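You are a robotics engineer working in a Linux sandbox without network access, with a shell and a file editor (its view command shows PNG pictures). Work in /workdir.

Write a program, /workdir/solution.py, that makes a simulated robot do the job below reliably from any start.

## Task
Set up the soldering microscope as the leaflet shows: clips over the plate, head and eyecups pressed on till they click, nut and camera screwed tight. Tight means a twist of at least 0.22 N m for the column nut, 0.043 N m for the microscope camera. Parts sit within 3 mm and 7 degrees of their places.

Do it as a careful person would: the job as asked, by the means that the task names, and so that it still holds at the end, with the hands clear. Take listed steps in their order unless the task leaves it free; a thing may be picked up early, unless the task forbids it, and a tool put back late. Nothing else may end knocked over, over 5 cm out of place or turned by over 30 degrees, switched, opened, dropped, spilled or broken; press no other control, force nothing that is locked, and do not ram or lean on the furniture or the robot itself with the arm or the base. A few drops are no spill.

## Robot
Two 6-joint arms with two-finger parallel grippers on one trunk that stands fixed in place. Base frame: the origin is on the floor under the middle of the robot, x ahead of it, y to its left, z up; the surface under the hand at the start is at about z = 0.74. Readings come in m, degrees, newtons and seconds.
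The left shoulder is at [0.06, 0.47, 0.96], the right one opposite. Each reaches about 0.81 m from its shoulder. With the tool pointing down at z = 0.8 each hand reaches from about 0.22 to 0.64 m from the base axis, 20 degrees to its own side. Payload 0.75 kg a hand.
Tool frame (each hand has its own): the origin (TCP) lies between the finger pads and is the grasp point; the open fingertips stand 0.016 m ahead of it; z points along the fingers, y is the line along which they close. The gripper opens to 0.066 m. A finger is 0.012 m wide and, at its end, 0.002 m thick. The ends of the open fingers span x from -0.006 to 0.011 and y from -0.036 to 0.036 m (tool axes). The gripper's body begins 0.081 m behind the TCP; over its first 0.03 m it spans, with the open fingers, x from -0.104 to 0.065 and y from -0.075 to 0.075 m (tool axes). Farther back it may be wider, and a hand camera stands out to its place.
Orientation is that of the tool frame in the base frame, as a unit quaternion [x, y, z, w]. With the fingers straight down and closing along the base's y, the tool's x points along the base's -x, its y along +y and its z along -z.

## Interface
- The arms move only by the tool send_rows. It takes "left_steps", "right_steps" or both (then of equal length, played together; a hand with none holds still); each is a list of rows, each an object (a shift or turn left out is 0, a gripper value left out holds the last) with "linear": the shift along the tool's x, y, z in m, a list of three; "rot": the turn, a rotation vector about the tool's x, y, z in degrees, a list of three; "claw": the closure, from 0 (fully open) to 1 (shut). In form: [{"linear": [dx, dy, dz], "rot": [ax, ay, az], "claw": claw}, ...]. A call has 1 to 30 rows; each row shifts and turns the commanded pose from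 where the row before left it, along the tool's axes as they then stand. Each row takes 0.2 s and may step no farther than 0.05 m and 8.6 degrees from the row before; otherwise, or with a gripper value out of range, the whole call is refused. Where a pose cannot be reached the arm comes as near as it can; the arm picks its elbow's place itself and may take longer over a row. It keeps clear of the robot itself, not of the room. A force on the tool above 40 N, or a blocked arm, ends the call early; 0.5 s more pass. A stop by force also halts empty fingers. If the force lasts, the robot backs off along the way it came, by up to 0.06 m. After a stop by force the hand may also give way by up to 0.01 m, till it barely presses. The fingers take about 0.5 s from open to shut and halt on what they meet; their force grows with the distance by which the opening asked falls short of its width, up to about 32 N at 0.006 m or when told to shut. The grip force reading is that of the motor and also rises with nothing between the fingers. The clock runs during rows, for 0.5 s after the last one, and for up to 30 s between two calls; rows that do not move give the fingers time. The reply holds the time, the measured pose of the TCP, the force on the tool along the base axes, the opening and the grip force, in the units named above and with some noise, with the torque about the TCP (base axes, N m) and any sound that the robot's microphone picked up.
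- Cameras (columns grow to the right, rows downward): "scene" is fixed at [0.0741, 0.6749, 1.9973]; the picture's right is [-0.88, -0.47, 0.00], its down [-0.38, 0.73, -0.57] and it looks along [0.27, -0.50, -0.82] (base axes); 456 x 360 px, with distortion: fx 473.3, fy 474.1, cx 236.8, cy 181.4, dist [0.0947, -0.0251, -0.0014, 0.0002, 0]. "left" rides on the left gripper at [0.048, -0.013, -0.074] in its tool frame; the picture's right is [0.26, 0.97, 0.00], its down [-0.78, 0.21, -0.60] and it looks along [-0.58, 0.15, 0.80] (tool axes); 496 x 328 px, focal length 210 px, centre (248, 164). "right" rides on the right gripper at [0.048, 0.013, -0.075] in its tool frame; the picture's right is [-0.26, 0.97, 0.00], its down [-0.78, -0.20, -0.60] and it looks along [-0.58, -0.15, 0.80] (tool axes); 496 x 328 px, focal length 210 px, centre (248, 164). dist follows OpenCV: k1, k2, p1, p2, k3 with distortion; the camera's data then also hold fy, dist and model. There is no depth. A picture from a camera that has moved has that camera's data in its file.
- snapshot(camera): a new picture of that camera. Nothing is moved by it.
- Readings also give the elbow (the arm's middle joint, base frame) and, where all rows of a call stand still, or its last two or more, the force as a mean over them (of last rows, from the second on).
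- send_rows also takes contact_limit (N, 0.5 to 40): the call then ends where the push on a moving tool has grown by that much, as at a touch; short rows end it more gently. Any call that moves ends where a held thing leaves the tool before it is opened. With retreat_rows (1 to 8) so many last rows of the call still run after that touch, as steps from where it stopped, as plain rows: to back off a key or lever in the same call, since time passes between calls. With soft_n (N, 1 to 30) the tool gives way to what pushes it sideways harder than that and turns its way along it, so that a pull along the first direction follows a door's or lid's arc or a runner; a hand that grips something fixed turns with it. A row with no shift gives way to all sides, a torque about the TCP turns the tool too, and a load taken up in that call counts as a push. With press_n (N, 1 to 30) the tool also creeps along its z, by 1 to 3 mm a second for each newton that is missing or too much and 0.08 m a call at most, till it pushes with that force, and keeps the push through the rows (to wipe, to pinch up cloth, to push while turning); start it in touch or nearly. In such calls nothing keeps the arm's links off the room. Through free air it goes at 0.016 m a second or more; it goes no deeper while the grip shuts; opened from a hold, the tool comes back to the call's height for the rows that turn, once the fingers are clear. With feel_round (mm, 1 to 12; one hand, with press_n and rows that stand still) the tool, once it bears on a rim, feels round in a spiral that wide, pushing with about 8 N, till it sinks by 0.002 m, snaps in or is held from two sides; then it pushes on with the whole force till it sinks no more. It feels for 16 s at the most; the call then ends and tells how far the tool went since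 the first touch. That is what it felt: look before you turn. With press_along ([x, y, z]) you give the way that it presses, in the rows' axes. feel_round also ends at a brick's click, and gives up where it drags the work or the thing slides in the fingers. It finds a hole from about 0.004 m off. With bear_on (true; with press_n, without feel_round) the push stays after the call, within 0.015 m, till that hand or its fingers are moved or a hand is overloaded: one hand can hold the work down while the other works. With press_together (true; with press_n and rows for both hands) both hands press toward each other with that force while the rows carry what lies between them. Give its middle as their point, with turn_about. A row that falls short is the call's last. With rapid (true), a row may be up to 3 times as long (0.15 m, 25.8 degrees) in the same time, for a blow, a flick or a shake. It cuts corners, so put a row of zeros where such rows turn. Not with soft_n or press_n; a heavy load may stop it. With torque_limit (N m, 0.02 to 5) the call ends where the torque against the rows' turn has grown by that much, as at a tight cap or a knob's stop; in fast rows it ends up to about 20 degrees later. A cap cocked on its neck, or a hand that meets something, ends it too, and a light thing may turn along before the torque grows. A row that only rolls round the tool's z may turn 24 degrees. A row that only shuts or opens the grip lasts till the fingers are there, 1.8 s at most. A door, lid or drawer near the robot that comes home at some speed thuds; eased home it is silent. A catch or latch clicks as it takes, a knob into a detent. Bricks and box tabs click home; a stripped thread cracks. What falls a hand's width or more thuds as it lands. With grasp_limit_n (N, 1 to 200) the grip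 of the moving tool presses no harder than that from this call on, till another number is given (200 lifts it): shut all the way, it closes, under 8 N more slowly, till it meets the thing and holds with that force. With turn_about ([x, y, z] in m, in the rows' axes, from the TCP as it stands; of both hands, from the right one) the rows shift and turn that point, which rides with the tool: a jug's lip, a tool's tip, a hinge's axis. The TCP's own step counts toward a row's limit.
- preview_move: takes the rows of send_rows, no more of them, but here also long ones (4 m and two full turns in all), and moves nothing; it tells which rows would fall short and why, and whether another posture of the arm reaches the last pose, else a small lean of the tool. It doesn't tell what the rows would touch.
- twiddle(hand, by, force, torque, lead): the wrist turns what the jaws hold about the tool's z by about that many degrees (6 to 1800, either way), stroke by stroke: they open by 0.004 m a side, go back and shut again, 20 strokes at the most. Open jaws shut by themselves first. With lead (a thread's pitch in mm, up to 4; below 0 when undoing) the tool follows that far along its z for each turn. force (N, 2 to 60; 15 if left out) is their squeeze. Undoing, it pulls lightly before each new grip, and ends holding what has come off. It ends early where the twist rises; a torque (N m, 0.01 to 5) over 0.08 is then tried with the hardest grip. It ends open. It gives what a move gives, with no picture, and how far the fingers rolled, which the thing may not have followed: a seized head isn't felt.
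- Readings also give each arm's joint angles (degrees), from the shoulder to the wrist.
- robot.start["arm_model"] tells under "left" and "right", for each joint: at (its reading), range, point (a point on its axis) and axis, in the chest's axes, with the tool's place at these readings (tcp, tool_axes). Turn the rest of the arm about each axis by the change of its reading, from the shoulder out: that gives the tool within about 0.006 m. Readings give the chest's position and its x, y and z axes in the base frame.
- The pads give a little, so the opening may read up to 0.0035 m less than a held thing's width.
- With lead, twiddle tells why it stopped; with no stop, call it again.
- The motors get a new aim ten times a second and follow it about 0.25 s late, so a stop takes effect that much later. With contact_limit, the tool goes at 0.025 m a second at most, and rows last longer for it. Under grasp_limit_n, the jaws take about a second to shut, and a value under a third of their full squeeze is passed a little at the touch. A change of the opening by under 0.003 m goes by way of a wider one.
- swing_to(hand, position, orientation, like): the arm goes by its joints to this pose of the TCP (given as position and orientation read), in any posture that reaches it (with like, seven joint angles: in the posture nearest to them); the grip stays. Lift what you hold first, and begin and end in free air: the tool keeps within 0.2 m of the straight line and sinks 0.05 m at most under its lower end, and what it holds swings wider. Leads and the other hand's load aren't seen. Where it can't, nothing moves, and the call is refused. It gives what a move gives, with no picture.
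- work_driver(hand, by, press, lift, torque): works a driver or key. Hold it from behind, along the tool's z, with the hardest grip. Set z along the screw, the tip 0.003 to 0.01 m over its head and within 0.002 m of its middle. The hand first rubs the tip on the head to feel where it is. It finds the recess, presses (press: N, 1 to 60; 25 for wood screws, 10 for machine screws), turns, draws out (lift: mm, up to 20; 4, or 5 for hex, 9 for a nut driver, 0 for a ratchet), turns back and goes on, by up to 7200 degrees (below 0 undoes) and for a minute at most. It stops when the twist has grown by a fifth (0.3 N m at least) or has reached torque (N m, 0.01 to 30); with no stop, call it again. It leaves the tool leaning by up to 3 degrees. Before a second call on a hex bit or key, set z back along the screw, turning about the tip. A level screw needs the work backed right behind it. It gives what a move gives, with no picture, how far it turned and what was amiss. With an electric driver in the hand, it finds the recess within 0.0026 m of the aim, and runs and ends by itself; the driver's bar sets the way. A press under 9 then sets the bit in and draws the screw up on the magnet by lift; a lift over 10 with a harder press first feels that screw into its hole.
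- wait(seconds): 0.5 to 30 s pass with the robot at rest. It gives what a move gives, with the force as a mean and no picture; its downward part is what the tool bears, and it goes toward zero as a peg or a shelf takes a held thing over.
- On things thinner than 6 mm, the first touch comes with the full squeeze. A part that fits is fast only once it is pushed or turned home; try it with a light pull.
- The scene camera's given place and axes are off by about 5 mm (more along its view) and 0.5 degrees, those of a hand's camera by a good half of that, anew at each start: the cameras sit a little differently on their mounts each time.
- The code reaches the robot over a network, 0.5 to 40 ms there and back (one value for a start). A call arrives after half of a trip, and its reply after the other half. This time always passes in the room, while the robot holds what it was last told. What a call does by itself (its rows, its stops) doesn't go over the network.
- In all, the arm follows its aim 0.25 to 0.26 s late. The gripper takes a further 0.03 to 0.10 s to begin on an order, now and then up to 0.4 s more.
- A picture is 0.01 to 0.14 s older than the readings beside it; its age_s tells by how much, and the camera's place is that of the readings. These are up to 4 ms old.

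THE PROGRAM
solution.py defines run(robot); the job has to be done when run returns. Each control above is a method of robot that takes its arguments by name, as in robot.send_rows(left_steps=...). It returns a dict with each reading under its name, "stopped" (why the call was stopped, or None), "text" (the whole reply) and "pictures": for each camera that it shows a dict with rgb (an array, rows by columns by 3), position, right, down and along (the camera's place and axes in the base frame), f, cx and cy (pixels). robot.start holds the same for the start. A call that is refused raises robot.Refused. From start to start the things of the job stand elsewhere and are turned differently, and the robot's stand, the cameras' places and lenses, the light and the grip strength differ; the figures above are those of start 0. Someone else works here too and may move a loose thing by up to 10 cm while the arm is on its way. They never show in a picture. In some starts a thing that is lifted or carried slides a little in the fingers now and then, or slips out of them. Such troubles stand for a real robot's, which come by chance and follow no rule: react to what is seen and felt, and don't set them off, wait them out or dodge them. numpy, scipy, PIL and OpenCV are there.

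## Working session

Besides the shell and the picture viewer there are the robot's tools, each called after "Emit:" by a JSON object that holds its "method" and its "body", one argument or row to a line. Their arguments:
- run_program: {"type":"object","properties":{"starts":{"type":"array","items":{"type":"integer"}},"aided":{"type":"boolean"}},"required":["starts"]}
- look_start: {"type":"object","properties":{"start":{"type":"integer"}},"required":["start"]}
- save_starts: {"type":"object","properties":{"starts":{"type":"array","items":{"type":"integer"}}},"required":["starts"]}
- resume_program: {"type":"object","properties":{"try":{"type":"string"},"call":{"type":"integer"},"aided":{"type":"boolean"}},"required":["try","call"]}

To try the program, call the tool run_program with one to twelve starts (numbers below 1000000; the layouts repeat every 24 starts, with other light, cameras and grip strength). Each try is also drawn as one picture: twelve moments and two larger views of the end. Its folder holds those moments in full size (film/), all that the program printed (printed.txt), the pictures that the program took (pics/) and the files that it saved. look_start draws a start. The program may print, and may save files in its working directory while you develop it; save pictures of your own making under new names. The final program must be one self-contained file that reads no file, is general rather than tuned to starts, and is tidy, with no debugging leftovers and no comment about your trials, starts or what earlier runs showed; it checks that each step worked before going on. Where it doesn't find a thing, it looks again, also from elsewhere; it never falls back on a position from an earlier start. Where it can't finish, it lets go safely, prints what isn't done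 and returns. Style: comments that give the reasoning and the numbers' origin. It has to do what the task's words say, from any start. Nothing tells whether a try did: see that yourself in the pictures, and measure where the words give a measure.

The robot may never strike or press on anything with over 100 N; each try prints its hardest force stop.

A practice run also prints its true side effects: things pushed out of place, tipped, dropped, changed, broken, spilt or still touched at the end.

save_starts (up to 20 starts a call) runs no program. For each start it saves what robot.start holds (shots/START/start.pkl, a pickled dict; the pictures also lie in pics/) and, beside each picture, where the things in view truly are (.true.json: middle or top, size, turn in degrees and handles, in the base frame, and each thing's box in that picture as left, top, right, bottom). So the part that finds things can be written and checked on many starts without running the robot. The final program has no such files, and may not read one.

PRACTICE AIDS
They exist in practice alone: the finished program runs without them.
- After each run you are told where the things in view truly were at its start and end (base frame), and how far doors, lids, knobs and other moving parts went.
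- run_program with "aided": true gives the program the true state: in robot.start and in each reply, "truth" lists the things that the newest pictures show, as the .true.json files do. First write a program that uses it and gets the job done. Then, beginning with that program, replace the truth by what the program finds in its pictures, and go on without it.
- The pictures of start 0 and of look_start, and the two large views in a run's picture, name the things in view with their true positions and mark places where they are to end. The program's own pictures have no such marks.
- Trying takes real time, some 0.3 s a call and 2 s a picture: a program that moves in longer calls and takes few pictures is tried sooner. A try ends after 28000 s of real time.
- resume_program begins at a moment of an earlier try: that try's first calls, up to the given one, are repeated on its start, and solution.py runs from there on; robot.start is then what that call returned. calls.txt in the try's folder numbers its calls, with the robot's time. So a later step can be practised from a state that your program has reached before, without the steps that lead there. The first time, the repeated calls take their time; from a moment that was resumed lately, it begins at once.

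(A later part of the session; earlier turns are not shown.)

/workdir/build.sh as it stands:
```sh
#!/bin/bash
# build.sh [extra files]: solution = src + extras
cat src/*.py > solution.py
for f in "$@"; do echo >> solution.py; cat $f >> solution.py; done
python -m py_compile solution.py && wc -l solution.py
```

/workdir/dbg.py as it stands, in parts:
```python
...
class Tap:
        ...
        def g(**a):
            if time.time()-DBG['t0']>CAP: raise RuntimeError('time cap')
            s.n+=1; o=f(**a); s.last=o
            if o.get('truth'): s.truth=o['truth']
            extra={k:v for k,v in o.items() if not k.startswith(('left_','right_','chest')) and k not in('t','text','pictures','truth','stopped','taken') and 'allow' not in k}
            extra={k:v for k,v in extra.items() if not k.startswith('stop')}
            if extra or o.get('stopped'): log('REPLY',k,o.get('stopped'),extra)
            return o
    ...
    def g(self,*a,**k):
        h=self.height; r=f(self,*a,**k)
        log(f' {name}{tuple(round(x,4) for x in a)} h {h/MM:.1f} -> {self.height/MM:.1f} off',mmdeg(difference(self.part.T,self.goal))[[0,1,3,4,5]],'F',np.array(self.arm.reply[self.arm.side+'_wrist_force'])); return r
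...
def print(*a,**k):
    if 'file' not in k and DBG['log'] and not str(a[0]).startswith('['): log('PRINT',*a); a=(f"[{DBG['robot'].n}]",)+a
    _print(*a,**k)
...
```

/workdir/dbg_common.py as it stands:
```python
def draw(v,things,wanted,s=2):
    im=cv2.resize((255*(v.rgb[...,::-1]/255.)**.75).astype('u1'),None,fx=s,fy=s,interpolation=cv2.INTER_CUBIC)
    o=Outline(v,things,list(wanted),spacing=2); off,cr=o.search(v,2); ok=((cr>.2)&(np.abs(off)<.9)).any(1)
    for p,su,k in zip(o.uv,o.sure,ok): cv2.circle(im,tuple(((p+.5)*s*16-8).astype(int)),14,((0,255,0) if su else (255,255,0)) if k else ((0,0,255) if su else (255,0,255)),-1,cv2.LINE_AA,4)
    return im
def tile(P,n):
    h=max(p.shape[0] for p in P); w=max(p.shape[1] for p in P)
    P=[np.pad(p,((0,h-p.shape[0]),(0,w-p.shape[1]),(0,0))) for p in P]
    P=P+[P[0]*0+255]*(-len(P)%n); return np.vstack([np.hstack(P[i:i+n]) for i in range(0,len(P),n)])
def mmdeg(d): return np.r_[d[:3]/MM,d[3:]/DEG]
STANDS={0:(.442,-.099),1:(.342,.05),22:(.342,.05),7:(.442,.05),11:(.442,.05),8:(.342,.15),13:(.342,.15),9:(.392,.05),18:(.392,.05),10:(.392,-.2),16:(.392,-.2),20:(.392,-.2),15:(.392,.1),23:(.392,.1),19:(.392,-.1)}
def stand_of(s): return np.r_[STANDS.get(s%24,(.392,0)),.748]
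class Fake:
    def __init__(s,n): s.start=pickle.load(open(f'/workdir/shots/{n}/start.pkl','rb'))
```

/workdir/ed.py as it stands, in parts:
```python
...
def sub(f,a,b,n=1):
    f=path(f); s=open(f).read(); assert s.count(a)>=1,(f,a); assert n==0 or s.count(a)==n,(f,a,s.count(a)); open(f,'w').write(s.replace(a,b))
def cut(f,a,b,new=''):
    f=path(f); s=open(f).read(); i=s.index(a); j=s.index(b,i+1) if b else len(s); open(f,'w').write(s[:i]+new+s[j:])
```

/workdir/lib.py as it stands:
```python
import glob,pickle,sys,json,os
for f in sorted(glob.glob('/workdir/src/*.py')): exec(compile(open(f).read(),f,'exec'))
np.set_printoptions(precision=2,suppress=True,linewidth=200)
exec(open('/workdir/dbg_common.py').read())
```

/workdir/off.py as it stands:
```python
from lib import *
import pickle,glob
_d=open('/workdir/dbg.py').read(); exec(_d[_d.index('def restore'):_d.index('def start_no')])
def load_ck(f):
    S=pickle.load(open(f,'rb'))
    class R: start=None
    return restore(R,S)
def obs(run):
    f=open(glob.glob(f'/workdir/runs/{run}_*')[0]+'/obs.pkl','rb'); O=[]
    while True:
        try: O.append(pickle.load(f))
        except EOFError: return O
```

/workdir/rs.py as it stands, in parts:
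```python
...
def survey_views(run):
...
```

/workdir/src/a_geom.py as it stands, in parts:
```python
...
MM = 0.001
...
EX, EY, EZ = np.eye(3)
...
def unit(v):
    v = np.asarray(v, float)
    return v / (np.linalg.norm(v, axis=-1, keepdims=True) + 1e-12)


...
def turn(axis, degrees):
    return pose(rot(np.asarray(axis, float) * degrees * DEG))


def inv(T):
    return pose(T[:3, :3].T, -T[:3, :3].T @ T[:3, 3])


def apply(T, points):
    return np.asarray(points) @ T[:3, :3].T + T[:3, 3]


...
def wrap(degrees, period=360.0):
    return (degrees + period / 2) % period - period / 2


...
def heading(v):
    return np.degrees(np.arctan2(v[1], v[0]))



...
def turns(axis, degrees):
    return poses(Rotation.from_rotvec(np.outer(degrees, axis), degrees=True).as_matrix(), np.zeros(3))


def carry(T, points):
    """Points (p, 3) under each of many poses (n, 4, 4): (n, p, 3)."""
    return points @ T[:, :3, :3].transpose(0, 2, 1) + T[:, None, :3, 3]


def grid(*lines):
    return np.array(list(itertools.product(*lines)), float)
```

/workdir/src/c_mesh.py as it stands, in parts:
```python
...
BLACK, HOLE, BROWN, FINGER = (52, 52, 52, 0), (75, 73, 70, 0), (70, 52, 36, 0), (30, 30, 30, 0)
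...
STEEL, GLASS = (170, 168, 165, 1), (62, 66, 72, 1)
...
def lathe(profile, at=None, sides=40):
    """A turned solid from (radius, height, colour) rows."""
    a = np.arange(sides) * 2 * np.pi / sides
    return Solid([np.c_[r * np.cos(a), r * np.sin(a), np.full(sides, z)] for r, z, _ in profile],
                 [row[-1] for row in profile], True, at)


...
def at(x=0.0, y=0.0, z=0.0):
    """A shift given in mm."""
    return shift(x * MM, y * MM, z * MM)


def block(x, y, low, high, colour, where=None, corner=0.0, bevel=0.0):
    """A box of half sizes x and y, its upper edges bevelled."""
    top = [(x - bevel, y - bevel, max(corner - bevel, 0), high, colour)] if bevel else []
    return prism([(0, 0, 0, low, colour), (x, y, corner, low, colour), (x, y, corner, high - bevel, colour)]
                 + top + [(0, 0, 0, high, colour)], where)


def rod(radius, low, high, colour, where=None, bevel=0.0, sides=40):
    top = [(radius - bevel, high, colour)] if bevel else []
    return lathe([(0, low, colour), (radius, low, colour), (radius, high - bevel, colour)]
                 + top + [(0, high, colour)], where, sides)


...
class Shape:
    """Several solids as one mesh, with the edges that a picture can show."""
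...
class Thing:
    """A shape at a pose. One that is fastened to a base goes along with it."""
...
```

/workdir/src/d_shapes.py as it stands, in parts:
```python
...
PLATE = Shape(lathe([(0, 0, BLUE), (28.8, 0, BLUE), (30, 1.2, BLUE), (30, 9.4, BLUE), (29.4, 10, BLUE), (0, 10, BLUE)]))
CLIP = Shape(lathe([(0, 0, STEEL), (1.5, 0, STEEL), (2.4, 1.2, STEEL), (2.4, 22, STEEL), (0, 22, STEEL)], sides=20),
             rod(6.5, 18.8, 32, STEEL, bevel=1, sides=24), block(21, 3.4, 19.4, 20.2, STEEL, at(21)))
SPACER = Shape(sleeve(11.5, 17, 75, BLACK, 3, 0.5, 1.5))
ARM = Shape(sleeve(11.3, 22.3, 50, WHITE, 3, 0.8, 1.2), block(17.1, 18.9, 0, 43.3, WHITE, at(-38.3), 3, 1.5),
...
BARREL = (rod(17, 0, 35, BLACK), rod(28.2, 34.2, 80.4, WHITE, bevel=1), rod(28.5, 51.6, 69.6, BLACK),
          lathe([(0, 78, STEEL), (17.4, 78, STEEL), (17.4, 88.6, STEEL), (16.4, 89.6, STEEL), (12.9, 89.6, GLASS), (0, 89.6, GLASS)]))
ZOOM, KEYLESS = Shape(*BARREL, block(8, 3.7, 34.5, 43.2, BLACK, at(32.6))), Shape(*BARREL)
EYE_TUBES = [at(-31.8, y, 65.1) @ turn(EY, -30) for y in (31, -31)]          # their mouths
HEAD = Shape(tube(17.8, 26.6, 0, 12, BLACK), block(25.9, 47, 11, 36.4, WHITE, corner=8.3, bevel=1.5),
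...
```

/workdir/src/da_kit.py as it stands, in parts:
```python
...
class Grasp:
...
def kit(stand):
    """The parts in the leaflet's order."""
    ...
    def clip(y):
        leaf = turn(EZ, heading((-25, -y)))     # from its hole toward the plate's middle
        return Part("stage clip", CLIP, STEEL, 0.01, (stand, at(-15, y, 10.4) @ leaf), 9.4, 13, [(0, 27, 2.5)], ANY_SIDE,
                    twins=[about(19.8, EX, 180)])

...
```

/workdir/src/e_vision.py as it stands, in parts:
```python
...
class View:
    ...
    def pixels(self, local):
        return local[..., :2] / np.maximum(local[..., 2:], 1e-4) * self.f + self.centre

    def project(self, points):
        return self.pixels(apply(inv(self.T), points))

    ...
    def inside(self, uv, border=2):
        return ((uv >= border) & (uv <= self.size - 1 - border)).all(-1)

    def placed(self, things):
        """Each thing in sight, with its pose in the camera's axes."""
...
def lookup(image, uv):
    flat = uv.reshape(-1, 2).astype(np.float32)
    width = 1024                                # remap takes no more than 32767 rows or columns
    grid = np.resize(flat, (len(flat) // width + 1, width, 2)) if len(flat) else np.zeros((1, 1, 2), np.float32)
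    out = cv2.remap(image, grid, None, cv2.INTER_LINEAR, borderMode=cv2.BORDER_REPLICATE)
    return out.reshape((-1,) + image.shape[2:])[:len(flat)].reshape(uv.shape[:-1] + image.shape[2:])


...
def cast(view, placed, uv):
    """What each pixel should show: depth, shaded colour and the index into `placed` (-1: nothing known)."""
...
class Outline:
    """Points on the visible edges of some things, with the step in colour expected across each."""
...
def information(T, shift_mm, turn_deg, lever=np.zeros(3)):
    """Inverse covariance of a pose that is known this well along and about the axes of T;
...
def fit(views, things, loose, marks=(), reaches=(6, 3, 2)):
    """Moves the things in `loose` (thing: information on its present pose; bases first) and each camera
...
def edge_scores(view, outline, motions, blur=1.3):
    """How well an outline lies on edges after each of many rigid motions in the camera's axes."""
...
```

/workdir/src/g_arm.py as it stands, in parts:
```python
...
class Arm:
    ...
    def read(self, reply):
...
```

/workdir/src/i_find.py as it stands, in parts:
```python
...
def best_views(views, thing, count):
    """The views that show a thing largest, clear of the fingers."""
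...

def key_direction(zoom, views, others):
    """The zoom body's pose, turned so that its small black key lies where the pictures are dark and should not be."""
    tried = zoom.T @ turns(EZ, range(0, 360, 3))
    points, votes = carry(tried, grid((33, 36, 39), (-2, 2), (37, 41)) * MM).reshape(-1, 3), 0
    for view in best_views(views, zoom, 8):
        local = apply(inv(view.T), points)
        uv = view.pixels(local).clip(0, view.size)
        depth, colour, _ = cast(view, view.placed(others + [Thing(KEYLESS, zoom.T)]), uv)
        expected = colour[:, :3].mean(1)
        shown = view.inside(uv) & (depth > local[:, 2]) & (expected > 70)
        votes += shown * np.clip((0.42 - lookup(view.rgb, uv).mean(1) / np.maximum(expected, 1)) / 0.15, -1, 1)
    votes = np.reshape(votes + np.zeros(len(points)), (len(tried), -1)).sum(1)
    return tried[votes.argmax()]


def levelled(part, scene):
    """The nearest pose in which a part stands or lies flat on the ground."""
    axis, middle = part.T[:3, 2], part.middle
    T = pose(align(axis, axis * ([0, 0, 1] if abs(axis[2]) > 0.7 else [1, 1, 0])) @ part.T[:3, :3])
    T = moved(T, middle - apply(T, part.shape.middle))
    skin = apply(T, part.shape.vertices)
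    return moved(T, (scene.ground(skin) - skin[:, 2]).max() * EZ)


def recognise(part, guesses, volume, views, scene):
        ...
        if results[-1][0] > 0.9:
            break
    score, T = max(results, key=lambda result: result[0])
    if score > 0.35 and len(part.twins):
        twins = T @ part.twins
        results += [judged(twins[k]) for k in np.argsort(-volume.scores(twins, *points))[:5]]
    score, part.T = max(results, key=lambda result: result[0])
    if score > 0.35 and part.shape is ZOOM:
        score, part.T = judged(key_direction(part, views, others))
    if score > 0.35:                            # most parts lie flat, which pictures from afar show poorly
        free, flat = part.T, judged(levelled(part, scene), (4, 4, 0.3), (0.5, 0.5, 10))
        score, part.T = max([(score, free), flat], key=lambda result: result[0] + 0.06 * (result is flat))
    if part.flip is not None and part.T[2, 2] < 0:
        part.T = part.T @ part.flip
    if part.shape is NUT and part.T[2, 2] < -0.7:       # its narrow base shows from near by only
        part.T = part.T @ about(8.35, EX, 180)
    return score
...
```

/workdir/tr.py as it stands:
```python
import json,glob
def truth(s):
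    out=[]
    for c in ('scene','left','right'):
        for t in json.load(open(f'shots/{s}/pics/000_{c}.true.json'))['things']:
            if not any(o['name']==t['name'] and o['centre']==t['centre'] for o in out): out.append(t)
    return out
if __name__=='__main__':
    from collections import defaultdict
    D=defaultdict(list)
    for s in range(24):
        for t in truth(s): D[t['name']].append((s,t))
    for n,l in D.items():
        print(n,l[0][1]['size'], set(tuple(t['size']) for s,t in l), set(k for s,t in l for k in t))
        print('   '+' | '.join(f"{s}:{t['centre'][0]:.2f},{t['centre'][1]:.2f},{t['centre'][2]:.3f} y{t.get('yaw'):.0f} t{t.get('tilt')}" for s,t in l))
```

```bash
cd /workdir; sed -n 1,87p src/b_kin.py; cat ed.py; cat > t37.py <<'E'
import sys
from off import *
src=open('vo.py').read()
def votes_of(zoom,view,others):
    tried = zoom.T @ turns(EZ, range(0, 360, 3))
    points = carry(tried, grid((33, 36, 39), (-2, 2), (37, 41)) * MM).reshape(-1, 3)
    local = apply(inv(view.T), points)
    uv = view.pixels(local).clip(0, view.size)
    depth, colour, _ = cast(view, view.placed(others + [Thing(KEYLESS, zoom.T)]), uv)
    expected = colour[:, :3].mean(1)
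    shown = view.inside(uv) & (depth > local[:, 2]) & (expected > 70)
    v= shown * np.clip((0.42 - lookup(view.rgb, uv).mean(1) / np.maximum(expected, 1)) / 0.15, -1, 1)
    return v.reshape(120,-1).mean(1),shown.reshape(120,-1).mean(1)
for run in sys.argv[1:]:
    sys.argv=['x',run]; g={'__name__':'x'}; exec(src,g); K=g['K']; z=K[8]; print(run)
    for o in g['O']:
        if 8 in o['loose'] and o['held'] is None:
            v,held=g['setup'](o)
            a,s=votes_of(z,v,[t for t in g['sc'].things if t is not z])
            T=[x for x in o['truth'] if x['name']==z.name][0]
            print(o['n'],f"z {z.T[2,3]:.3f} best {wrap(3*a.argmax(),360):.0f} {a.max():.2f} at0 {a[0]:.2f} shown0 {s[0]:.2f} myyaw {heading(z.T[:,0]):.0f} true {T['yaw']+90} t{T['tilt']}",''.join('#' if x>.4 else '+' if x>.1 else ' ' if x>-.1 else '.' for x in np.roll(a,60)))
E
python t37.py 049_start15 049_start8 049_start20 049_start21 047_start7
```

```text
# ---------------------------------------------------------------- the arms' geometry

class Chain:
    """One arm as six turning joints. Angles are radians about +z, +y, +y, +z, +y, +z of the
    arm stretched upward, in which posture the tool's axes are those of the base."""

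    AXES = np.array([EZ, EY, EY, EZ, EY, EZ])
    MOVING = [0, 1, 3, 4, 5, 6]                 # the readings' third joint is a dummy

    def __init__(self, model, chest):
        points = np.array(model["point"], float)[self.MOVING]
        axes = unit(np.array(model["axis"], float)[self.MOVING])
        at = np.array(model["at"], float)[self.MOVING] * DEG
        undo, self.points, self.signs = np.eye(4), np.zeros((6, 3)), np.zeros(6)
        for j in range(6):
            self.points[j] = apply(undo, points[j]) + chest
            self.signs[j] = np.sign(undo[:3, :3] @ axes[j] @ self.AXES[j])
            R = rot(-axes[j] * at[j])
            undo = undo @ pose(R, points[j] - R @ points[j])
        self.tcp = apply(undo, model["tcp"]) + chest
        self.shoulder = self.points[1].copy()
        self.points[:, 1] = self.tcp[1] = self.shoulder[1]
        self.points[3:, 0] = self.tcp[0] = self.points[2, 0]
        self.limits = np.sort(np.array(model["range"], float)[self.MOVING] * DEG * self.signs[:, None])
        upper = self.points[2] - self.shoulder
        self.upper, self.crank = np.linalg.norm(upper), np.arctan2(upper[0], upper[2])
        self.fore = self.points[4, 2] - self.points[2, 2]
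        self.hand = self.tcp[2] - self.points[4, 2]

    def frames(self, q):
        """For angles (..., 6): the tool's pose, and each joint's point and axis."""
        R, p = np.eye(3), np.zeros(3)
        points, axes = np.zeros(q.shape + (3,)), np.zeros(q.shape + (3,))
        for j, axis in enumerate(self.AXES):
            points[..., j, :], axes[..., j, :] = R @ self.points[j] + p, R @ axis
            K, angle = np.cross(np.eye(3), axis), q[..., j, None, None]
            R = R @ (np.eye(3) + np.sin(angle) * K + (1 - np.cos(angle)) * (K @ K))
            p = points[..., j, :] - R @ self.points[j]
        return poses(R, R @ self.tcp + p), points, axes

    def forward(self, q):
        return self.frames(q)[0]

    def jacobian(self, q, point=None):
        """Shift of a point that rides with the tool (else the TCP), and the tool's turn, per radian of each joint."""
        T, points, axes = self.frames(q)
        point = T[..., :3, 3] if point is None else point
        return np.concatenate([np.cross(axes, point[..., None, :] - points), axes], -1).swapaxes(-1, -2)

    def weight(self, q):
        """Gravity's torque on each joint, for link masses (kg) typical of an arm of this size."""
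        T, points, axes = self.frames(q)
        shoulder, elbow, wrist = (points[..., j, :] for j in (1, 2, 4))
        links = [(0.8, (shoulder + elbow) / 2, 1), (0.75, elbow + 0.6 * (wrist - elbow), 3),
                 (0.8, (T @ [-0.02, 0, -0.125, 1])[..., :3], 5)]
        return sum((np.cross(centre[..., None, :] - points, -9.81 * mass * EZ) * axes).sum(-1) * (np.arange(6) <= last)
                   for mass, centre, last in links)

    def solve_all(self, T):
        """Elbow-up angles for poses (..., 4, 4), for both wrist postures: (..., 2, 6), NaN out of reach."""
        w = T[..., :3, 3] - self.hand * T[..., :3, 2] - self.shoulder
        waist, out, far = np.arctan2(w[..., 1], w[..., 0]), np.hypot(w[..., 0], w[..., 1]), np.linalg.norm(w, axis=-1)
        with np.errstate(invalid="ignore"):
            bend = np.arccos((far ** 2 - self.upper ** 2 - self.fore ** 2) / (2 * self.upper * self.fore))
        lift = np.arctan2(out, w[..., 2]) - np.arctan2(self.fore * np.sin(bend), self.upper + self.fore * np.cos(bend))
        c, s, cp, sp = np.cos(waist), np.sin(waist), np.cos(lift + bend), np.sin(lift + bend)
        fore = np.stack([np.stack([c * cp, s * cp, -sp], -1), np.stack([-s, c, 0 * c], -1),
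                         np.stack([c * sp, s * sp, cp], -1)], -2)
        M = fore @ T[..., :3, :3]
        pitch = np.arccos(np.clip(M[..., 2, 2], -1, 1))
        return np.stack([np.stack([waist, lift - self.crank, bend + self.crank,
                                   np.arctan2(k * M[..., 1, 2], k * M[..., 0, 2]), k * pitch,
                                   np.arctan2(k * M[..., 2, 1], -k * M[..., 2, 0])], -1) for k in (1, -1)], -2)

    def solve(self, T, near):
        """The angles for one pose that lie nearest to the given ones, or None."""
        both = self.solve_all(T)
        if np.isnan(both).any():
            return None
        return both[np.abs(both - near).sum(1).argmin()]

    def room(self, q):
        """Degrees left to the nearest joint stop; a stretched elbow counts as one."""
        gap = np.minimum(q - self.limits[:, 0], self.limits[:, 1] - q).min(-1)
        return np.nan_to_num(np.degrees(np.minimum(gap, q[..., 2] - self.crank - 8 * DEG)), nan=-99)

import glob
def path(f):
    if '/' in f or f.endswith('.py'): return f
    L=[x for x in sorted(glob.glob('/workdir/src/*.py')) if x.split('/')[-1].startswith(f if '_' in f else f+'_')]; assert len(L)==1,(f,L); return L[0]
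def sub(f,a,b,n=1):
    f=path(f); s=open(f).read(); assert s.count(a)>=1,(f,a); assert n==0 or s.count(a)==n,(f,a,s.count(a)); open(f,'w').write(s.replace(a,b))
def cut(f,a,b,new=''):
    f=path(f); s=open(f).read(); i=s.index(a); j=s.index(b,i+1) if b else len(s); open(f,'w').write(s[:i]+new+s[j:])
049_start15
875 z 0.767 best 18 0.91 at0 -0.56 shown0 1.00 myyaw 107 true 19.0 t90 ......................                              +++##++.....+####+..................................................
877 z 0.767 best 21 1.00 at0 0.29 shown0 1.00 myyaw 107 true 19.0 t90 .     ............. +                                +++####+ ... ##### ......................     ..          .........
896 z 0.775 best 27 0.88 at0 -0.81 shown0 1.00 myyaw -166 true 105.0 t90 .....................  +                             + ++ .........#####+...............................................
901 z 0.775 best 27 0.87 at0 -0.58 shown0 1.00 myyaw -166 true 105.0 t90 .  ......                                                 ........ #+#### +.............................................
903 z 0.775 best 36 0.80 at0 -0.25 shown0 1.00 myyaw -166 true 105.0 t90 .....    . .                                               ........++######.............................................
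923 z 0.846 best 42 0.57 at0 -0.10 shown0 0.75 myyaw 3 true 34.0 t0 ........                                              .    +. ...... .+##+#.............................................
049_start8
705 z 0.748 best 39 0.00 at0 -0.39 shown0 1.00 myyaw 180 true 181.0 t0  .......................................................... ............                                                
707 z 0.748 best -9 0.01 at0 -0.52 shown0 0.67 myyaw 180 true 181.0 t0       ................................................... . ..........                                                  
727 z 0.846 best -3 0.41 at0 0.11 shown0 1.00 myyaw -2 true -1.0 t0   ....................................................... +#+............                                               
049_start20
541 z 0.740 best -3 0.79 at0 0.72 shown0 1.00 myyaw -88 true -88.0 t0    +++####+############+++++++  ......................... +#### ..........                                              
543 z 0.740 best 0 0.78 at0 0.78 shown0 1.00 myyaw -88 true -88.0 t0  .  ++#++++++##############++++  ........................ #####+ .......                                                
563 z 0.845 best 0 1.00 at0 1.00 shown0 1.00 myyaw 1 true 1.0 t0 .......................................... +++   ++++ ++######## .........                                             .
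049_start21
946 z 0.740 best -165 0.00 at0 -0.44 shown0 0.83 myyaw 153 true 153.0 t0 ....                                                 ...................................................................
948 z 0.740 best 24 0.24 at0 0.00 shown0 0.17 myyaw 153 true 153.0 t0 ...                                                              ++++...................................................
966 z 0.748 best 3 0.07 at0 -0.24 shown0 0.83 myyaw -134 true 225.0 t0 .....                                                 ....... ..........................................................
969 z 0.748 best 0 1.00 at0 1.00 shown0 1.00 myyaw -135 true 225.0 t0 ......................................................... ##### ...........                                             
971 z 0.748 best 3 0.93 at0 0.90 shown0 1.00 myyaw -135 true 225.0 t0 ......................................................... ##### .........                                               
994 z 0.846 best 0 1.00 at0 1.00 shown0 1.00 myyaw -0 true 0.0 t0 ............................................... +####+  +####### ...........                                            
047_start7
623 z 0.748 best -120 0.66 at0 0.00 shown0 0.00 myyaw 32 true 32.0 t0 .... ++#+++      ++####+...........  ..........  . . .                                        ..........................
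625 z 0.748 best -120 0.60 at0 0.00 shown0 0.00 myyaw 32 true 32.0 t0 .....+++++      +++###+..........  ...........  . . .                                         ..........................
649 z 0.845 best 0 0.00 at0 0.00 shown0 0.00 myyaw -4 true -2.0 t0 ....................................        .........                                        ...........................
```

```bash
cd /workdir; cat > t38.py <<'E'
import sys
from off import *
src=open('vo.py').read(); P=[]
for a in sys.argv[1:]:
    run,ns=a.split(':'); ns=[int(x) for x in ns.split(',')]
    sys.argv=['x',run]; g={'__name__':'x'}; exec(src,g); K=g['K']; z=K[8]
    for o in g['O']:
        if o['n'] in ns:
            v,held=g['setup'](o)
            c=v.project(apply(z.T,np.array([.02,0,.04]))).astype(int)
            raw=cv2.resize((255*(v.rgb[...,::-1]/255.)**.6).astype('u1'),None,fx=3,fy=3,interpolation=cv2.INTER_CUBIC)
            for p in v.project(apply(z.T,grid((28,40.6),(-3.7,3.7),(34.5,43.2))*MM)): cv2.circle(raw,tuple(((p+.5)*3).astype(int).tolist()),2,(0,0,255),-1)
            im=cv2.getRectSubPix(raw,(400,400),(float(3*c[0]),float(3*c[1]))); cv2.putText(im,f"{run[4:]} {o['n']}",(5,20),0,.6,(0,255,255),2); P.append(im)
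cv2.imwrite('v/a.jpg',tile(P,4))
E
python t38.py 049_start15:875,877,901,923 049_start8:705,707,727 049_start20:541,563 049_start21:946,966,994
```

```text
(no output)
```

View /workdir/v/a.jpg

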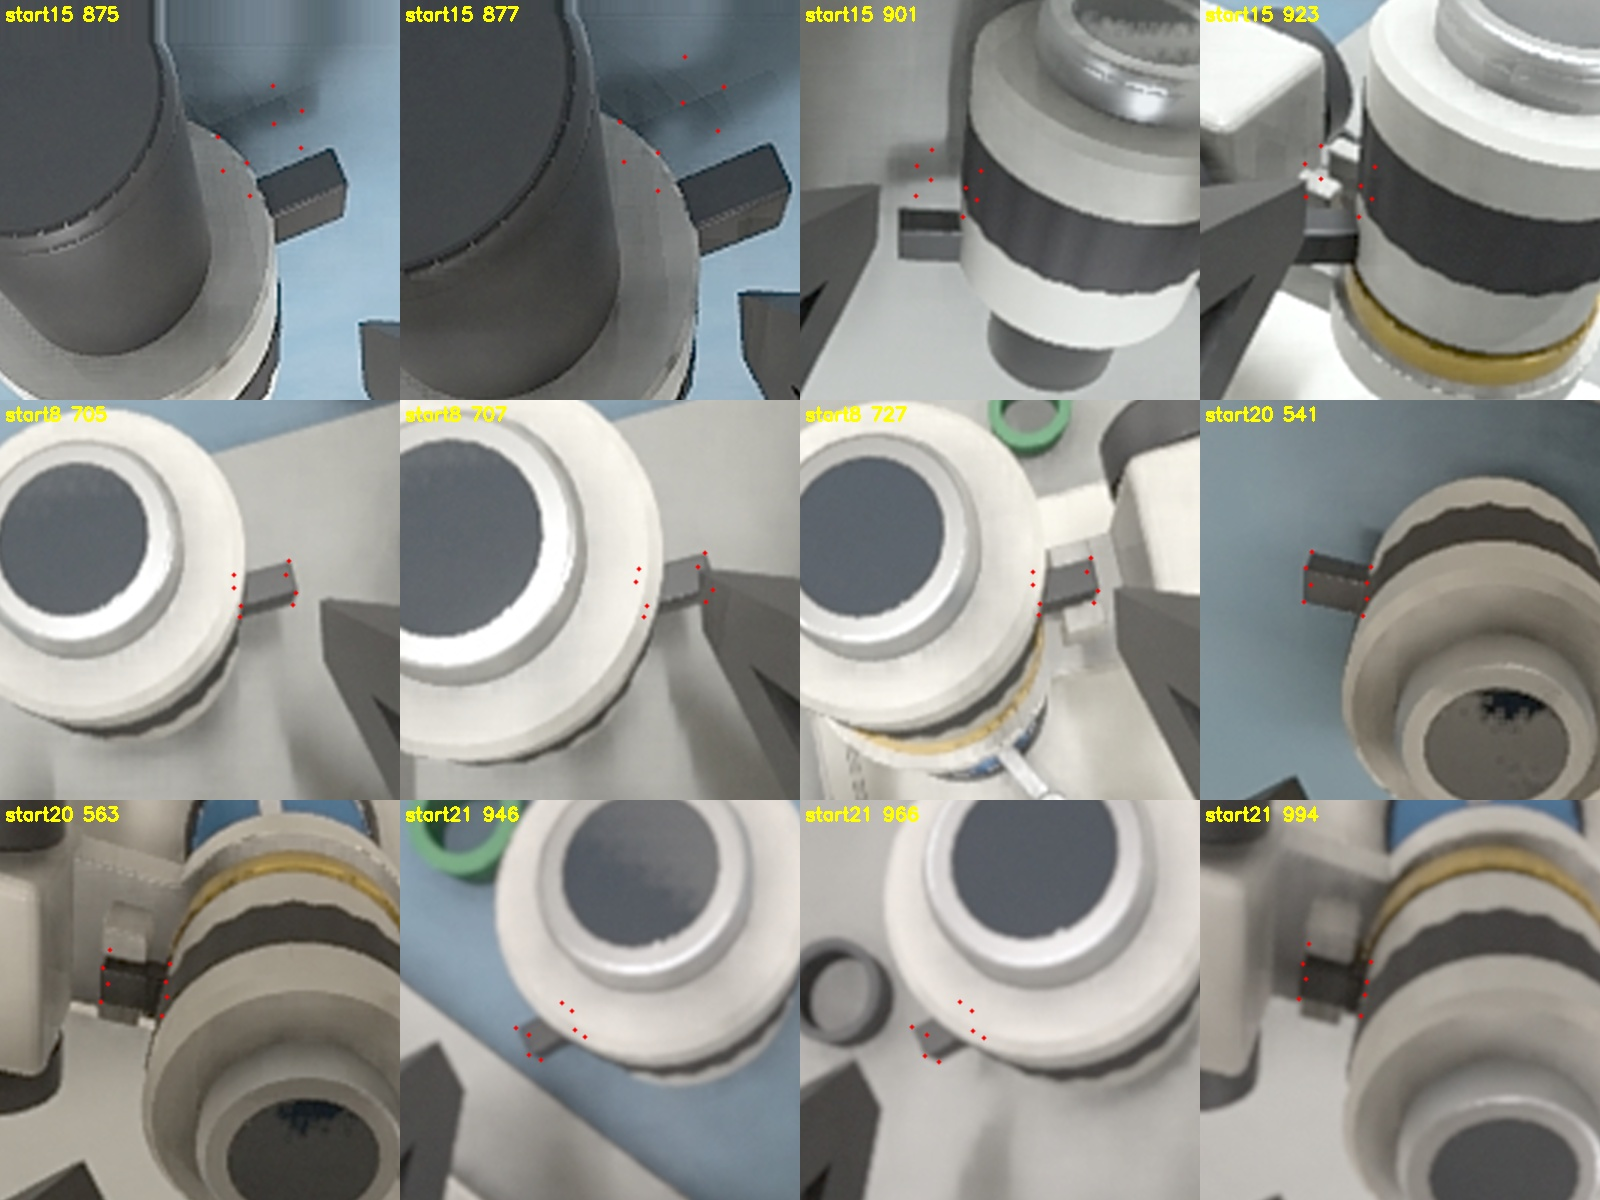

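```bash
cd /workdir; cat rs.py t33.py; ls sv | head -30; python - <<'E'
from ed import *
sub('d_sh','''ZOOM, KEYLESS = Shape(*BARREL, block(8, 3.7, 34.5, 43.2, BLACK, at(32.6))), Shape(*BARREL)''','''LUG = block(8, 3.7, 34.5, 43.2, BLACK, at(32.6))
ZOOM, KEYLESS, KEY = Shape(*BARREL, LUG), Shape(*BARREL), Shape(LUG)''')
cut('i_f','def key_direction','def levelled','''def key_votes(zoom, views, scene):
    """For each turn of the zoom body, in steps of 2 degrees: how much the pictures' edges speak for or against its
    small key being there. Where the key would be hidden they say nothing."""
    others, votes = [t for t in scene.things if t is not zoom] + [Thing(KEYLESS, zoom.T)], np.zeros((18, 10))
    for view in views:
        for sector in range(len(votes)):
            key = Thing(KEY, zoom.T @ turn(EZ, 20 * sector + 9))
            outline, seen = Outline(view, others + [key], [key], spacing=1.5), inv(view.T) @ key.T
            if len(outline.uv):
                scores = edge_scores(view, outline, seen @ turns(EZ, range(-9, 10, 2)) @ inv(seen), 1.0)
                votes[sector] += (scores - 0.3) * min(len(outline.uv) / 30, 1)
    return votes.ravel()


def key_direction(zoom, views, scene):
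    """The zoom body's pose, turned to where its key shows, if that is clearly elsewhere than thought."""
    votes = key_votes(zoom, views, scene)
    return zoom.T @ turn(EZ, 2 * votes.argmax() * (votes.max() > votes[[-1, 0, 1]].max() + 0.15))


''')
sub('i_f','key_direction(part, views, others)','key_direction(part, best_views(views, part, 8), scene)')
E
./build.sh
cat > t37.py <<'E'
import sys
from off import *
src=open('vo.py').read()
for run in sys.argv[1:]:
    sys.argv=['x',run]; g={'__name__':'x'}; exec(src,g); K=g['K']; z=K[8]; print(run)
    for o in g['O']:
        if 8 in o['loose'] and o['held'] is None:
            v,held=g['setup'](o); t=time.time()
            a=key_votes(z,[v],g['sc'])
            T=[x for x in o['truth'] if x['name']==z.name][0]
            print(o['n'],f"z {z.T[2,3]:.3f} best {wrap(2*a.argmax(),360):.0f} {a.max():.2f} at0 {a[0]:.2f} {time.time()-t:.1f}s",''.join('#' if x>.3 else '+' if x>.1 else ' ' if x>-.1 else '.' for x in np.roll(a,90)))
E
python t37.py 049_start15 049_start8 049_start20 049_start21 047_start7
```

```text
# rebuild the survey views of a whole try
from off import *
def survey_views(run):
    ck=sorted(glob.glob(f'runs/{run}/ck_*.pkl'),key=lambda s:int(s.split('_')[-1][:-4]))[0]; n=int(ck.split('_')[-1][:-4])
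    job=load_ck(ck); sc=job.scene; views=[]
    for f in sorted(glob.glob(f'runs/{run}/pics/*_left.json')+glob.glob(f'runs/{run}/pics/*_right.json'),key=lambda f:int(os.path.basename(f).split('_')[0])):
        k=int(os.path.basename(f).split('_')[0])
        if not 0<k<=n: continue
        p=json.load(open(f)); p['rgb']=cv2.imread(f[:-4]+'png')[...,::-1]; v=View(p); a=sc.arms['right' in f]
        Q=a.chain.solve_all(v.T@inv(a.cal.given)); v.arm=a; v.q=Q[0]; v.n=k
        if np.isnan(v.q).any(): continue
        v.near=[Thing(finger_shape(.066),inv(a.cal.mount),'fingers')]; a.expect(v); v.info=None; views.append(v)
    return job,views
def true_place(job,s,c): return apply(job.scene.board.T,np.array(c)-stand_of(s)-[0,.001,0])
from rs import *
exec(open('t15.py').read().split("if __name__")[0].split('\n',1)[1])
for run in sys.argv[1:]:
    s=int(run.split('start')[1]); job,views=survey_views(run); sc=job.scene; views=views[:22]
    find_leaflet(views,sc); fit(views, sc.things, {sc.leaflet: information(sc.leaflet.T, (15, 15, 2), (0.5, 1.5, 3))}, (), (12, 8, 4, 2))
    sc.parts=[]; parts=kit(sc.stand); identify(parts,views,sc,np.random.default_rng(0),.7); print(run,np.array([p.score for p in parts])); check(sc,parts,truth(s%24),s)
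0.pkl
0_parts.pkl
15.pkl
15_parts.pkl
17.pkl
17_parts.pkl
20.pkl
20_parts.pkl
21.pkl
21_parts.pkl
4.pkl
4_parts.pkl
9.pkl
9_parts.pkl
2488 solution.py
049_start15
875 z 0.767 best 22 0.55 at0 -0.27 0.3s ................................. ++ ...                                        .................... ## . ..........................................................................
877 z 0.767 best 26 0.55 at0 -0.21 0.2s .............................                                                   ......................+# . ........... ......................................................   ....
896 z 0.775 best 28 0.55 at0 -0.24 0.3s ..........  .... ................. ++ ..                                        ........................## .............   ...........     ........... .............................
901 z 0.775 best 32 0.58 at0 -0.30 0.3s          ......  +                                                                  .................   +##+ .........................          ................................    
903 z 0.775 best 32 0.51 at0 -0.16 0.3s ......   +       +                                                                        .........  .... ##+.......................................................................
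923 z 0.846 best 28 0.19 at0 -0.01 0.3s          ...  ++   .                                                            ..   ...     .........  ++ .... +  ....................................................... .      + 
049_start8
705 z 0.748 best 0 0.43 at0 0.43 0.3s .......................................................................................  +#+..................                                                                      
707 z 0.748 best 0 0.29 at0 0.29 0.3s           .......................................................................... .... + ..................                                                                      
727 z 0.846 best 0 0.49 at0 0.49 0.3s ....................................................  .................................  +#+..................                                                                      
049_start20
541 z 0.740 best 0 0.46 at0 0.46 0.2s .......................................................................................   #+ .................                                                                      
543 z 0.740 best 0 0.47 at0 0.47 0.2s ....................................................................................... . # ..................                                                                      
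563 z 0.845 best 0 0.24 at0 0.24 0.2s ........................................................................................  ++  ................                                                                      
049_start21
946 z 0.740 best 0 0.14 at0 0.14 0.3s ..........                                                                      ......... +  .......................................................................................
948 z 0.740 best -160 0.00 at0 -0.20 0.3s ..........                                                                                ..........................................................................................
966 z 0.748 best 0 0.25 at0 0.25 0.3s ..........                                                                      .........+++  ......................................................................................
969 z 0.748 best 0 0.38 at0 0.38 0.2s .......................................................................................  +#+     .............                                                                      
971 z 0.748 best 0 0.41 at0 0.41 0.2s .......................................................................................  +#+ ..  .............                                                                      
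994 z 0.846 best 4 0.14 at0 0.07 0.2s ........................................................................................    + . ..............                                                                      
047_start7
623 z 0.748 best -36 0.04 at0 0.00 0.3s ..................................................        ......                                                                            ........................................
625 z 0.748 best -50 0.06 at0 0.00 0.3s ..............................................  ...... ........    .                                                                        ........................................
649 z 0.845 best -68 0.07 at0 0.00 0.3s ................................................    ...          ...............                                                            ........................................
```

```bash
cd /workdir; python - <<'E'
from ed import *
sub('i_f','(votes.max() > votes[[-1, 0, 1]].max() + 0.15))','(votes.max() > max(*votes[[-1, 0, 1]], 0.15) + 0.15))')
E
./build.sh; cat loadsv.py; cat > t39.py <<'E'
from rs import *
for run in sys.argv[1:]:
    job,views=survey_views(run); sc=job.scene; z=job.kit[8]
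    for vs in (views[:22],views):
        a=key_votes(z,best_views(vs,z,8),sc)
        print(run,f"best {wrap(2*a.argmax(),360):.0f} {a.max():.2f} at0 {a[0]:.2f}",''.join('#' if x>.6 else '+' if x>.2 else ' ' if x>-.2 else '.' for x in np.roll(a,90)))
E
python t39.py 049_start15 049_start8 049_start20 049_start21 047_start7 047_start2 047_start16
```

```text
2488 solution.py
def load_survey(path):
    D=pickle.load(open(path,'rb'))
    class R: start=D['start']
    sc=Scene(np.round(R.start['chest position'],2)); sc.set_board(D['board']); sc.leaflet=Thing(LEAFLET,D['leaflet'],'leaflet')
    arms={s:Arm(R,s,sc) for s in ('left','right')}; views=[]
    def mk(e):
        v=View.__new__(View); v.f,v.centre,v.rgb,v.T=e['f'],e['centre'],e['rgb'],e['T']; v.size=np.array(v.rgb.shape[1::-1]); v.near=[]; v.info=None; v.prior=v.T.copy(); return v
    for s in arms: arms[s].cal.set(D['cal'][s])
    for e in D['views']:
        v=mk(e); v.arm=a=arms[e['side']]; v.q=e['q']; v.near=[Thing(finger_shape(.066),inv(a.cal.mount),'fingers')]; views.append(v)
    return sc,list(arms.values()),views,mk(D['scene']),D
049_start15 best 14 0.28 at0 0.03           ..........                                                            ...             +++ ..................................................................    ..........
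049_start15 best 14 0.27 at0 -0.05           ..........                                                            ...             +++ ...................................................................   ......... 
049_start8 best 0 1.37 at0 1.37 ............................................................   ...................... +######+   ...................................................................................
049_start8 best -2 1.44 at0 1.40 ..................................................................................... +######+  ....................................................................................
049_start20 best -2 0.88 at0 0.65 .....................................................................................  +###++   ............................................                    ....................
049_start20 best -2 0.75 at0 0.51 .....................................................................................  ++#+++     .. ...................  ..........................................................
049_start21 best 0 0.88 at0 0.88 ......................................................................................  +####+    ..................................................................................
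049_start21 best 0 1.03 at0 1.03 .....................................................................................  ++#####++   .................................................................................
047_start7 best 2 1.39 at0 1.24 ....................................................................................  ++##########+ .............          .........................................................
047_start7 best 2 1.02 at0 0.95 ...................................................................................... +#########++ ...............  ...............................................................
047_start2 best 0 0.84 at0 0.84 ....................................................................................  ++######++  ..................................................................................
047_start2 best 0 0.87 at0 0.87 ....................................................................................... +###++  ....................................................................................
047_start16 best -2 0.64 at0 0.62 ...................................................................................... ++##+++  ....................................................................................
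047_start16 best -2 0.74 at0 0.55 ....................................................................................... +#++  ......................................................................................
```

```bash
cd /workdir; python - <<'E'
from ed import *
cut('d_sh','CLIP = Shape(','SPACER =','''POST = (lathe([(0, 0, STEEL), (1.5, 0, STEEL), (2.4, 1.2, STEEL), (2.4, 22, STEEL), (0, 22, STEEL)], sides=20),
        rod(6.5, 18.8, 32, STEEL, bevel=1, sides=24))
LEAF = block(21, 3.4, 19.4, 20.2, STEEL, at(21))
CLIP = Shape(*POST, LEAF)
''')
cut('d_sh','LUG =','EYE_TUBES =','''KEY = block(8, 3.7, 34.5, 43.2, BLACK, at(32.6))
ZOOM = Shape(*BARREL, KEY)
POINTERS = {CLIP: (Shape(*POST), Shape(LEAF)), ZOOM: (Shape(*BARREL), Shape(KEY))}      # round bodies and what sticks out of them
''')
cut('i_f','def key_votes','def levelled','''def pointer_votes(part, views, scene):
    """For each turn of a part, in steps of 2 degrees: how much the pictures' edges speak for or against its leaf
    or key being there. Where that would be hidden they say nothing; one clear picture gives about 0.4."""
    body, pointer = POINTERS[part.shape]
    others, votes = [t for t in scene.things if t is not part] + [Thing(body, part.T)], np.zeros((18, 10))
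    for view in views:
        for sector in range(len(votes)):
            tried = Thing(pointer, part.T @ turn(EZ, 20 * sector + 9))
            outline, seen = Outline(view, others + [tried], [tried], spacing=1.5), inv(view.T) @ tried.T
            if len(outline.uv):
                scores = edge_scores(view, outline, seen @ turns(EZ, range(-9, 10, 2)) @ inv(seen), 1.0)
                votes[sector] += (scores - 0.3) * min(len(outline.uv) / 30, 1)
    return votes.ravel()


''')
sub('i_f','key_direction(part, best_views(views, part, 8), scene)','part.T @ turn(EZ, 2 * pointer_votes(part, best_views(views, part, 8), scene).argmax())')
E
./build.sh; cat > t40.py <<'E'
import sys
from off import *
src=open('vo.py').read()
for run in sys.argv[1:]:
    sys.argv=['x',run]; g={'__name__':'x'}; exec(src,g); K=g['K']; print(run); c=0
    for o in g['O']:
        if o['n']>700: break
        v,held=g['setup'](o)
        for p in K[1:3]:
            if not p.mounted: continue
            pt=apply(p.T,np.array([.03,0,.02])); ray=v.T[:3,3]-pt; uv=v.project(pt)
            if not v.inside(uv,20) or np.linalg.norm(ray)>.24 or unit(ray)[2]<.6: continue
            c+=1
            if c%3: continue
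            a=pointer_votes(p,[v],g['sc'])
            T=[x for x in o['truth'] if x['name']==p.name]
            if not T: continue
            me=heading((inv(o['board'])@p.T)[:,0]); tr=min([wrap(x['yaw']+90-me,360) for x in T],key=abs)
            T0=p.T; fit([v],g['sc'].things,{p:information(p.T,1,(1,1,12),p.T[:3,:3]@p.shape.middle)},g['sc'].marks,(10,6,3,2)); ft=heading((inv(T0)@p.T)[:,0]); p.T=T0
            print(o['n'],f"d {np.linalg.norm(ray):.2f} up {unit(ray)[2]:.2f} best {wrap(2*a.argmax(),360):.0f} fit {ft:.1f} true {tr:.0f} {a.max():.2f} at0 {a[0]:.2f}",''.join('#' if x>.3 else '+' if x>.1 else ' ' if x>-.1 else '.' for x in np.roll(a,90)[45:135]))
E
python t40.py 049_start15 049_start8 049_start20 049_start21 | cut -c1-170
```

```text
2486 solution.py
049_start15
514 d 0.11 up 0.93 best -10 fit 1.0 true 144 0.52 at0 -0.12                          .......... ..  #+ ... ........                                   
524 d 0.15 up 0.75 best -10 fit 1.0 true 143 0.31 at0 -0.11    .........................       ...  #+   . ........                                ...
570 d 0.21 up 0.70 best 0 fit -0.5 true -65 0.38 at0 0.38 ..................          .          ++++++##+               .......................    
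049_start8
359 d 0.12 up 1.00 best 0 fit 0.5 true 144 0.57 at0 0.57 ..........................     ... ......... ## ........                                  
371 d 0.14 up 0.83 best 0 fit 0.7 true 144 0.22 at0 0.22 ............................................ ++.........             .....................
690 d 0.22 up 0.97 best -26 fit -1.7 true 55 0.13 at0 -0.01 .....................  . ....   + .                                                       
696 d 0.20 up 0.94 best -2 fit 0.0 true -54 0.52 at0 0.50         ...............  .                 +### ..  +++       +++                         
049_start20
159 d 0.12 up 0.88 best -6 fit -8.2 true 143 0.43 at0 -0.04                .............       .  ..  #   .  ......                                   
169 d 0.17 up 0.66 best -6 fit -6.1 true 143 0.27 at0 -0.06                       ...                +++             ++++++            ...............
180 d 0.13 up 0.87 best -6 fit -6.2 true 53 0.42 at0 -0.12 ..................................... ..  # ...   .....         . .................  .....
211 d 0.17 up 0.67 best -6 fit -4.5 true 174 0.37 at0 0.11         ..................   ++ +++   ++###++++++           ..        ....................
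245 d 0.16 up 0.72 best 0 fit 0.2 true -60 0.47 at0 0.47                          ..  +     ....  .. +#+     ......  .....       ..................
525 d 0.23 up 0.99 best -6 fit -7.2 true 53 0.44 at0 0.33 .......................        ++++++++ +#####+  +++######++  +++##++++++       ..   .....
530 d 0.21 up 0.94 best -2 fit -0.2 true -60 0.60 at0 0.60      +++   ....+++  .....     ++       + ++####                  ......          ++++     
049_start21
577 d 0.11 up 0.92 best 2 fit 2.1 true 113 0.29 at0 0.08                          ..   .........   ..  +     ...                                   
```

```bash
cd /workdir; python - <<'E'
from tr import truth
import collections
for n in('stage clip','zoom body','eyepiece','camera adapter','microscope camera','long spacer'):
    print(n,dict(collections.Counter((x['tilt'],round(x['centre'][2],3)) for s in range(24) for x in truth(s) if x['name']==n)))
E
grep -n "\.width\|arm.pinch\|\.pinch" src/*.py dbg.py | cut -c1-170; cat t17.py | head -60
```

```text
stage clip {(90, 0.753): 29, (90, 0.745): 9, (3, 0.763): 1, (103, 0.752): 1, (101, 0.747): 1, (90, 0.75): 2, (100, 0.747): 1, (90, 0.757): 1, (107, 0.753): 1}
zoom body {(0, 0.785): 11, (0, 0.793): 9, (90, 0.766): 2, (90, 0.764): 1}
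eyepiece {(0, 0.773): 38, (90, 0.755): 3, (0, 0.765): 6, (180, 0.765): 1}
camera adapter {(0, 0.776): 19, (0, 0.768): 3, (90, 0.755): 2}
microscope camera {(0, 0.769): 17, (0, 0.761): 5, (90, 0.76): 2}
long spacer {(0, 0.785): 14, (0, 0.777): 7, (90, 0.757): 3}
src/da_kit.py:33:        self.key, (self.parent, self.on_parent), self.entry, self.width = key, seat, entry * MM, width * MM
src/da_kit.py:67:        beyond = np.abs(y) - self.width / MM / 2
src/da_kit.py:77:        self.rank, self.lean, self.pinch = rank, lean, np.array([x, 0, z]) * MM
src/g_arm.py:110:        self.held = self.hold = self.pinch = None       # a part, its pose in the tool's axes and its point between the pads
src/j_plan.py:36:            gap[alive] = np.minimum(gap[alive], arm.gaps(q[k, alive], min(self.part.width + PLAY, arm.WIDEST), skip=[self.part],
src/k_skills.py:22:                                     in_hand.T[:3, :3] @ arm.pinch)
src/k_skills.py:90:    q, openings = arm.angles(np.array(tools)), np.minimum(part.width + np.array([60, 24, 16, 12, 9]) * MM, arm.WIDEST)
src/k_skills.py:100:        tips = apply(aim(), hand_balls(part.width)[:, :3])
src/k_skills.py:117:    narrower = opening or min(widest_opening(arm, part, [tool(10), tool(0)]), part.width + 24 * MM)
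src/k_skills.py:132:    if not -5 * MM < arm.opening - part.width < 2.5 * MM:
src/k_skills.py:139:    opening = min(widest_opening(arm, part, [here, here @ at(z=-15)]), part.width + 16 * MM)
src/k_skills.py:153:    seen = difference(inv(arm.tool()) @ part.T @ pose(None, grasp.pinch), inv(grasp.T) @ pose(None, grasp.pinch))
src/k_skills.py:154:    hold = twist(inv(grasp.T) @ pose(None, grasp.pinch), seen * [1, 0, 1, 0, 1, 0]) @ pose(None, -grasp.pinch)
src/k_skills.py:156:    arm.held, arm.hold, arm.pinch, arm.source, arm.retried = part, hold, grasp.pinch, part.T, 0
src/k_skills.py:176:    if arm.opening > part.width - 7 * MM:
src/l_screw.py:60:        if arm.opening < part.width - 6 * MM:
dbg.py:29:        held=None if a.held is None else K.index(a.held),hold=a.hold,pinch=a.pinch,local=a.local,strength=a.strength) for a in sc.arms])
dbg.py:44:        a.slack.state,a.slack.spread=e['slack']; a.command,a.hold,a.pinch,a.local=[e[k] for k in('command','hold','pinch','local')]
dbg.py:62:    if h is not None: P=pose(None,arm.pinch); s+=f' | held {f[arm.held][0]:.2f}/{f[arm.held][1]} d{mmdeg(difference(arm.hold@P,h@P))} {vs_truth(arm.held)}'
exec(open('lib.py').read()); exec(open('loadsv.py').read())
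def dry(sc,parts,rng):
    for p in parts:
        t=time.time(); out=[]
        for k in range(6):
            try: m=next_move(sc,p,rng,[])
            except Trouble as e: out.append('NONE'); break
            out.append(f"{m.arm.side[0]} {m.cost:.1f} lean {m.grasp.lean}"); m.part.T=m.target.T@m.given; out[-1]+='' if m.part is p else ' '+m.part.name
            if m.final: break
        p.T=p.seat
        if len(out)>1 or out[0]=='NONE': print(f'   {p.name[-7:]} {time.time()-t:.0f}s',' > '.join(out),end=';')
if __name__=='__main__':
  for s in map(int,sys.argv[1:]):
    sc,arms,views,sv,D=load_survey(f'sv/{s}.pkl'); sc.arms=arms; rng=np.random.default_rng(0)
    parts=kit(sc.stand)
    for p,(n,T) in zip(parts,pickle.load(open(f'sv/{s}_parts.pkl','rb'))): p.T=T
    sc.parts=list(parts); print('\nstart',s); dry(sc,parts,rng)
```

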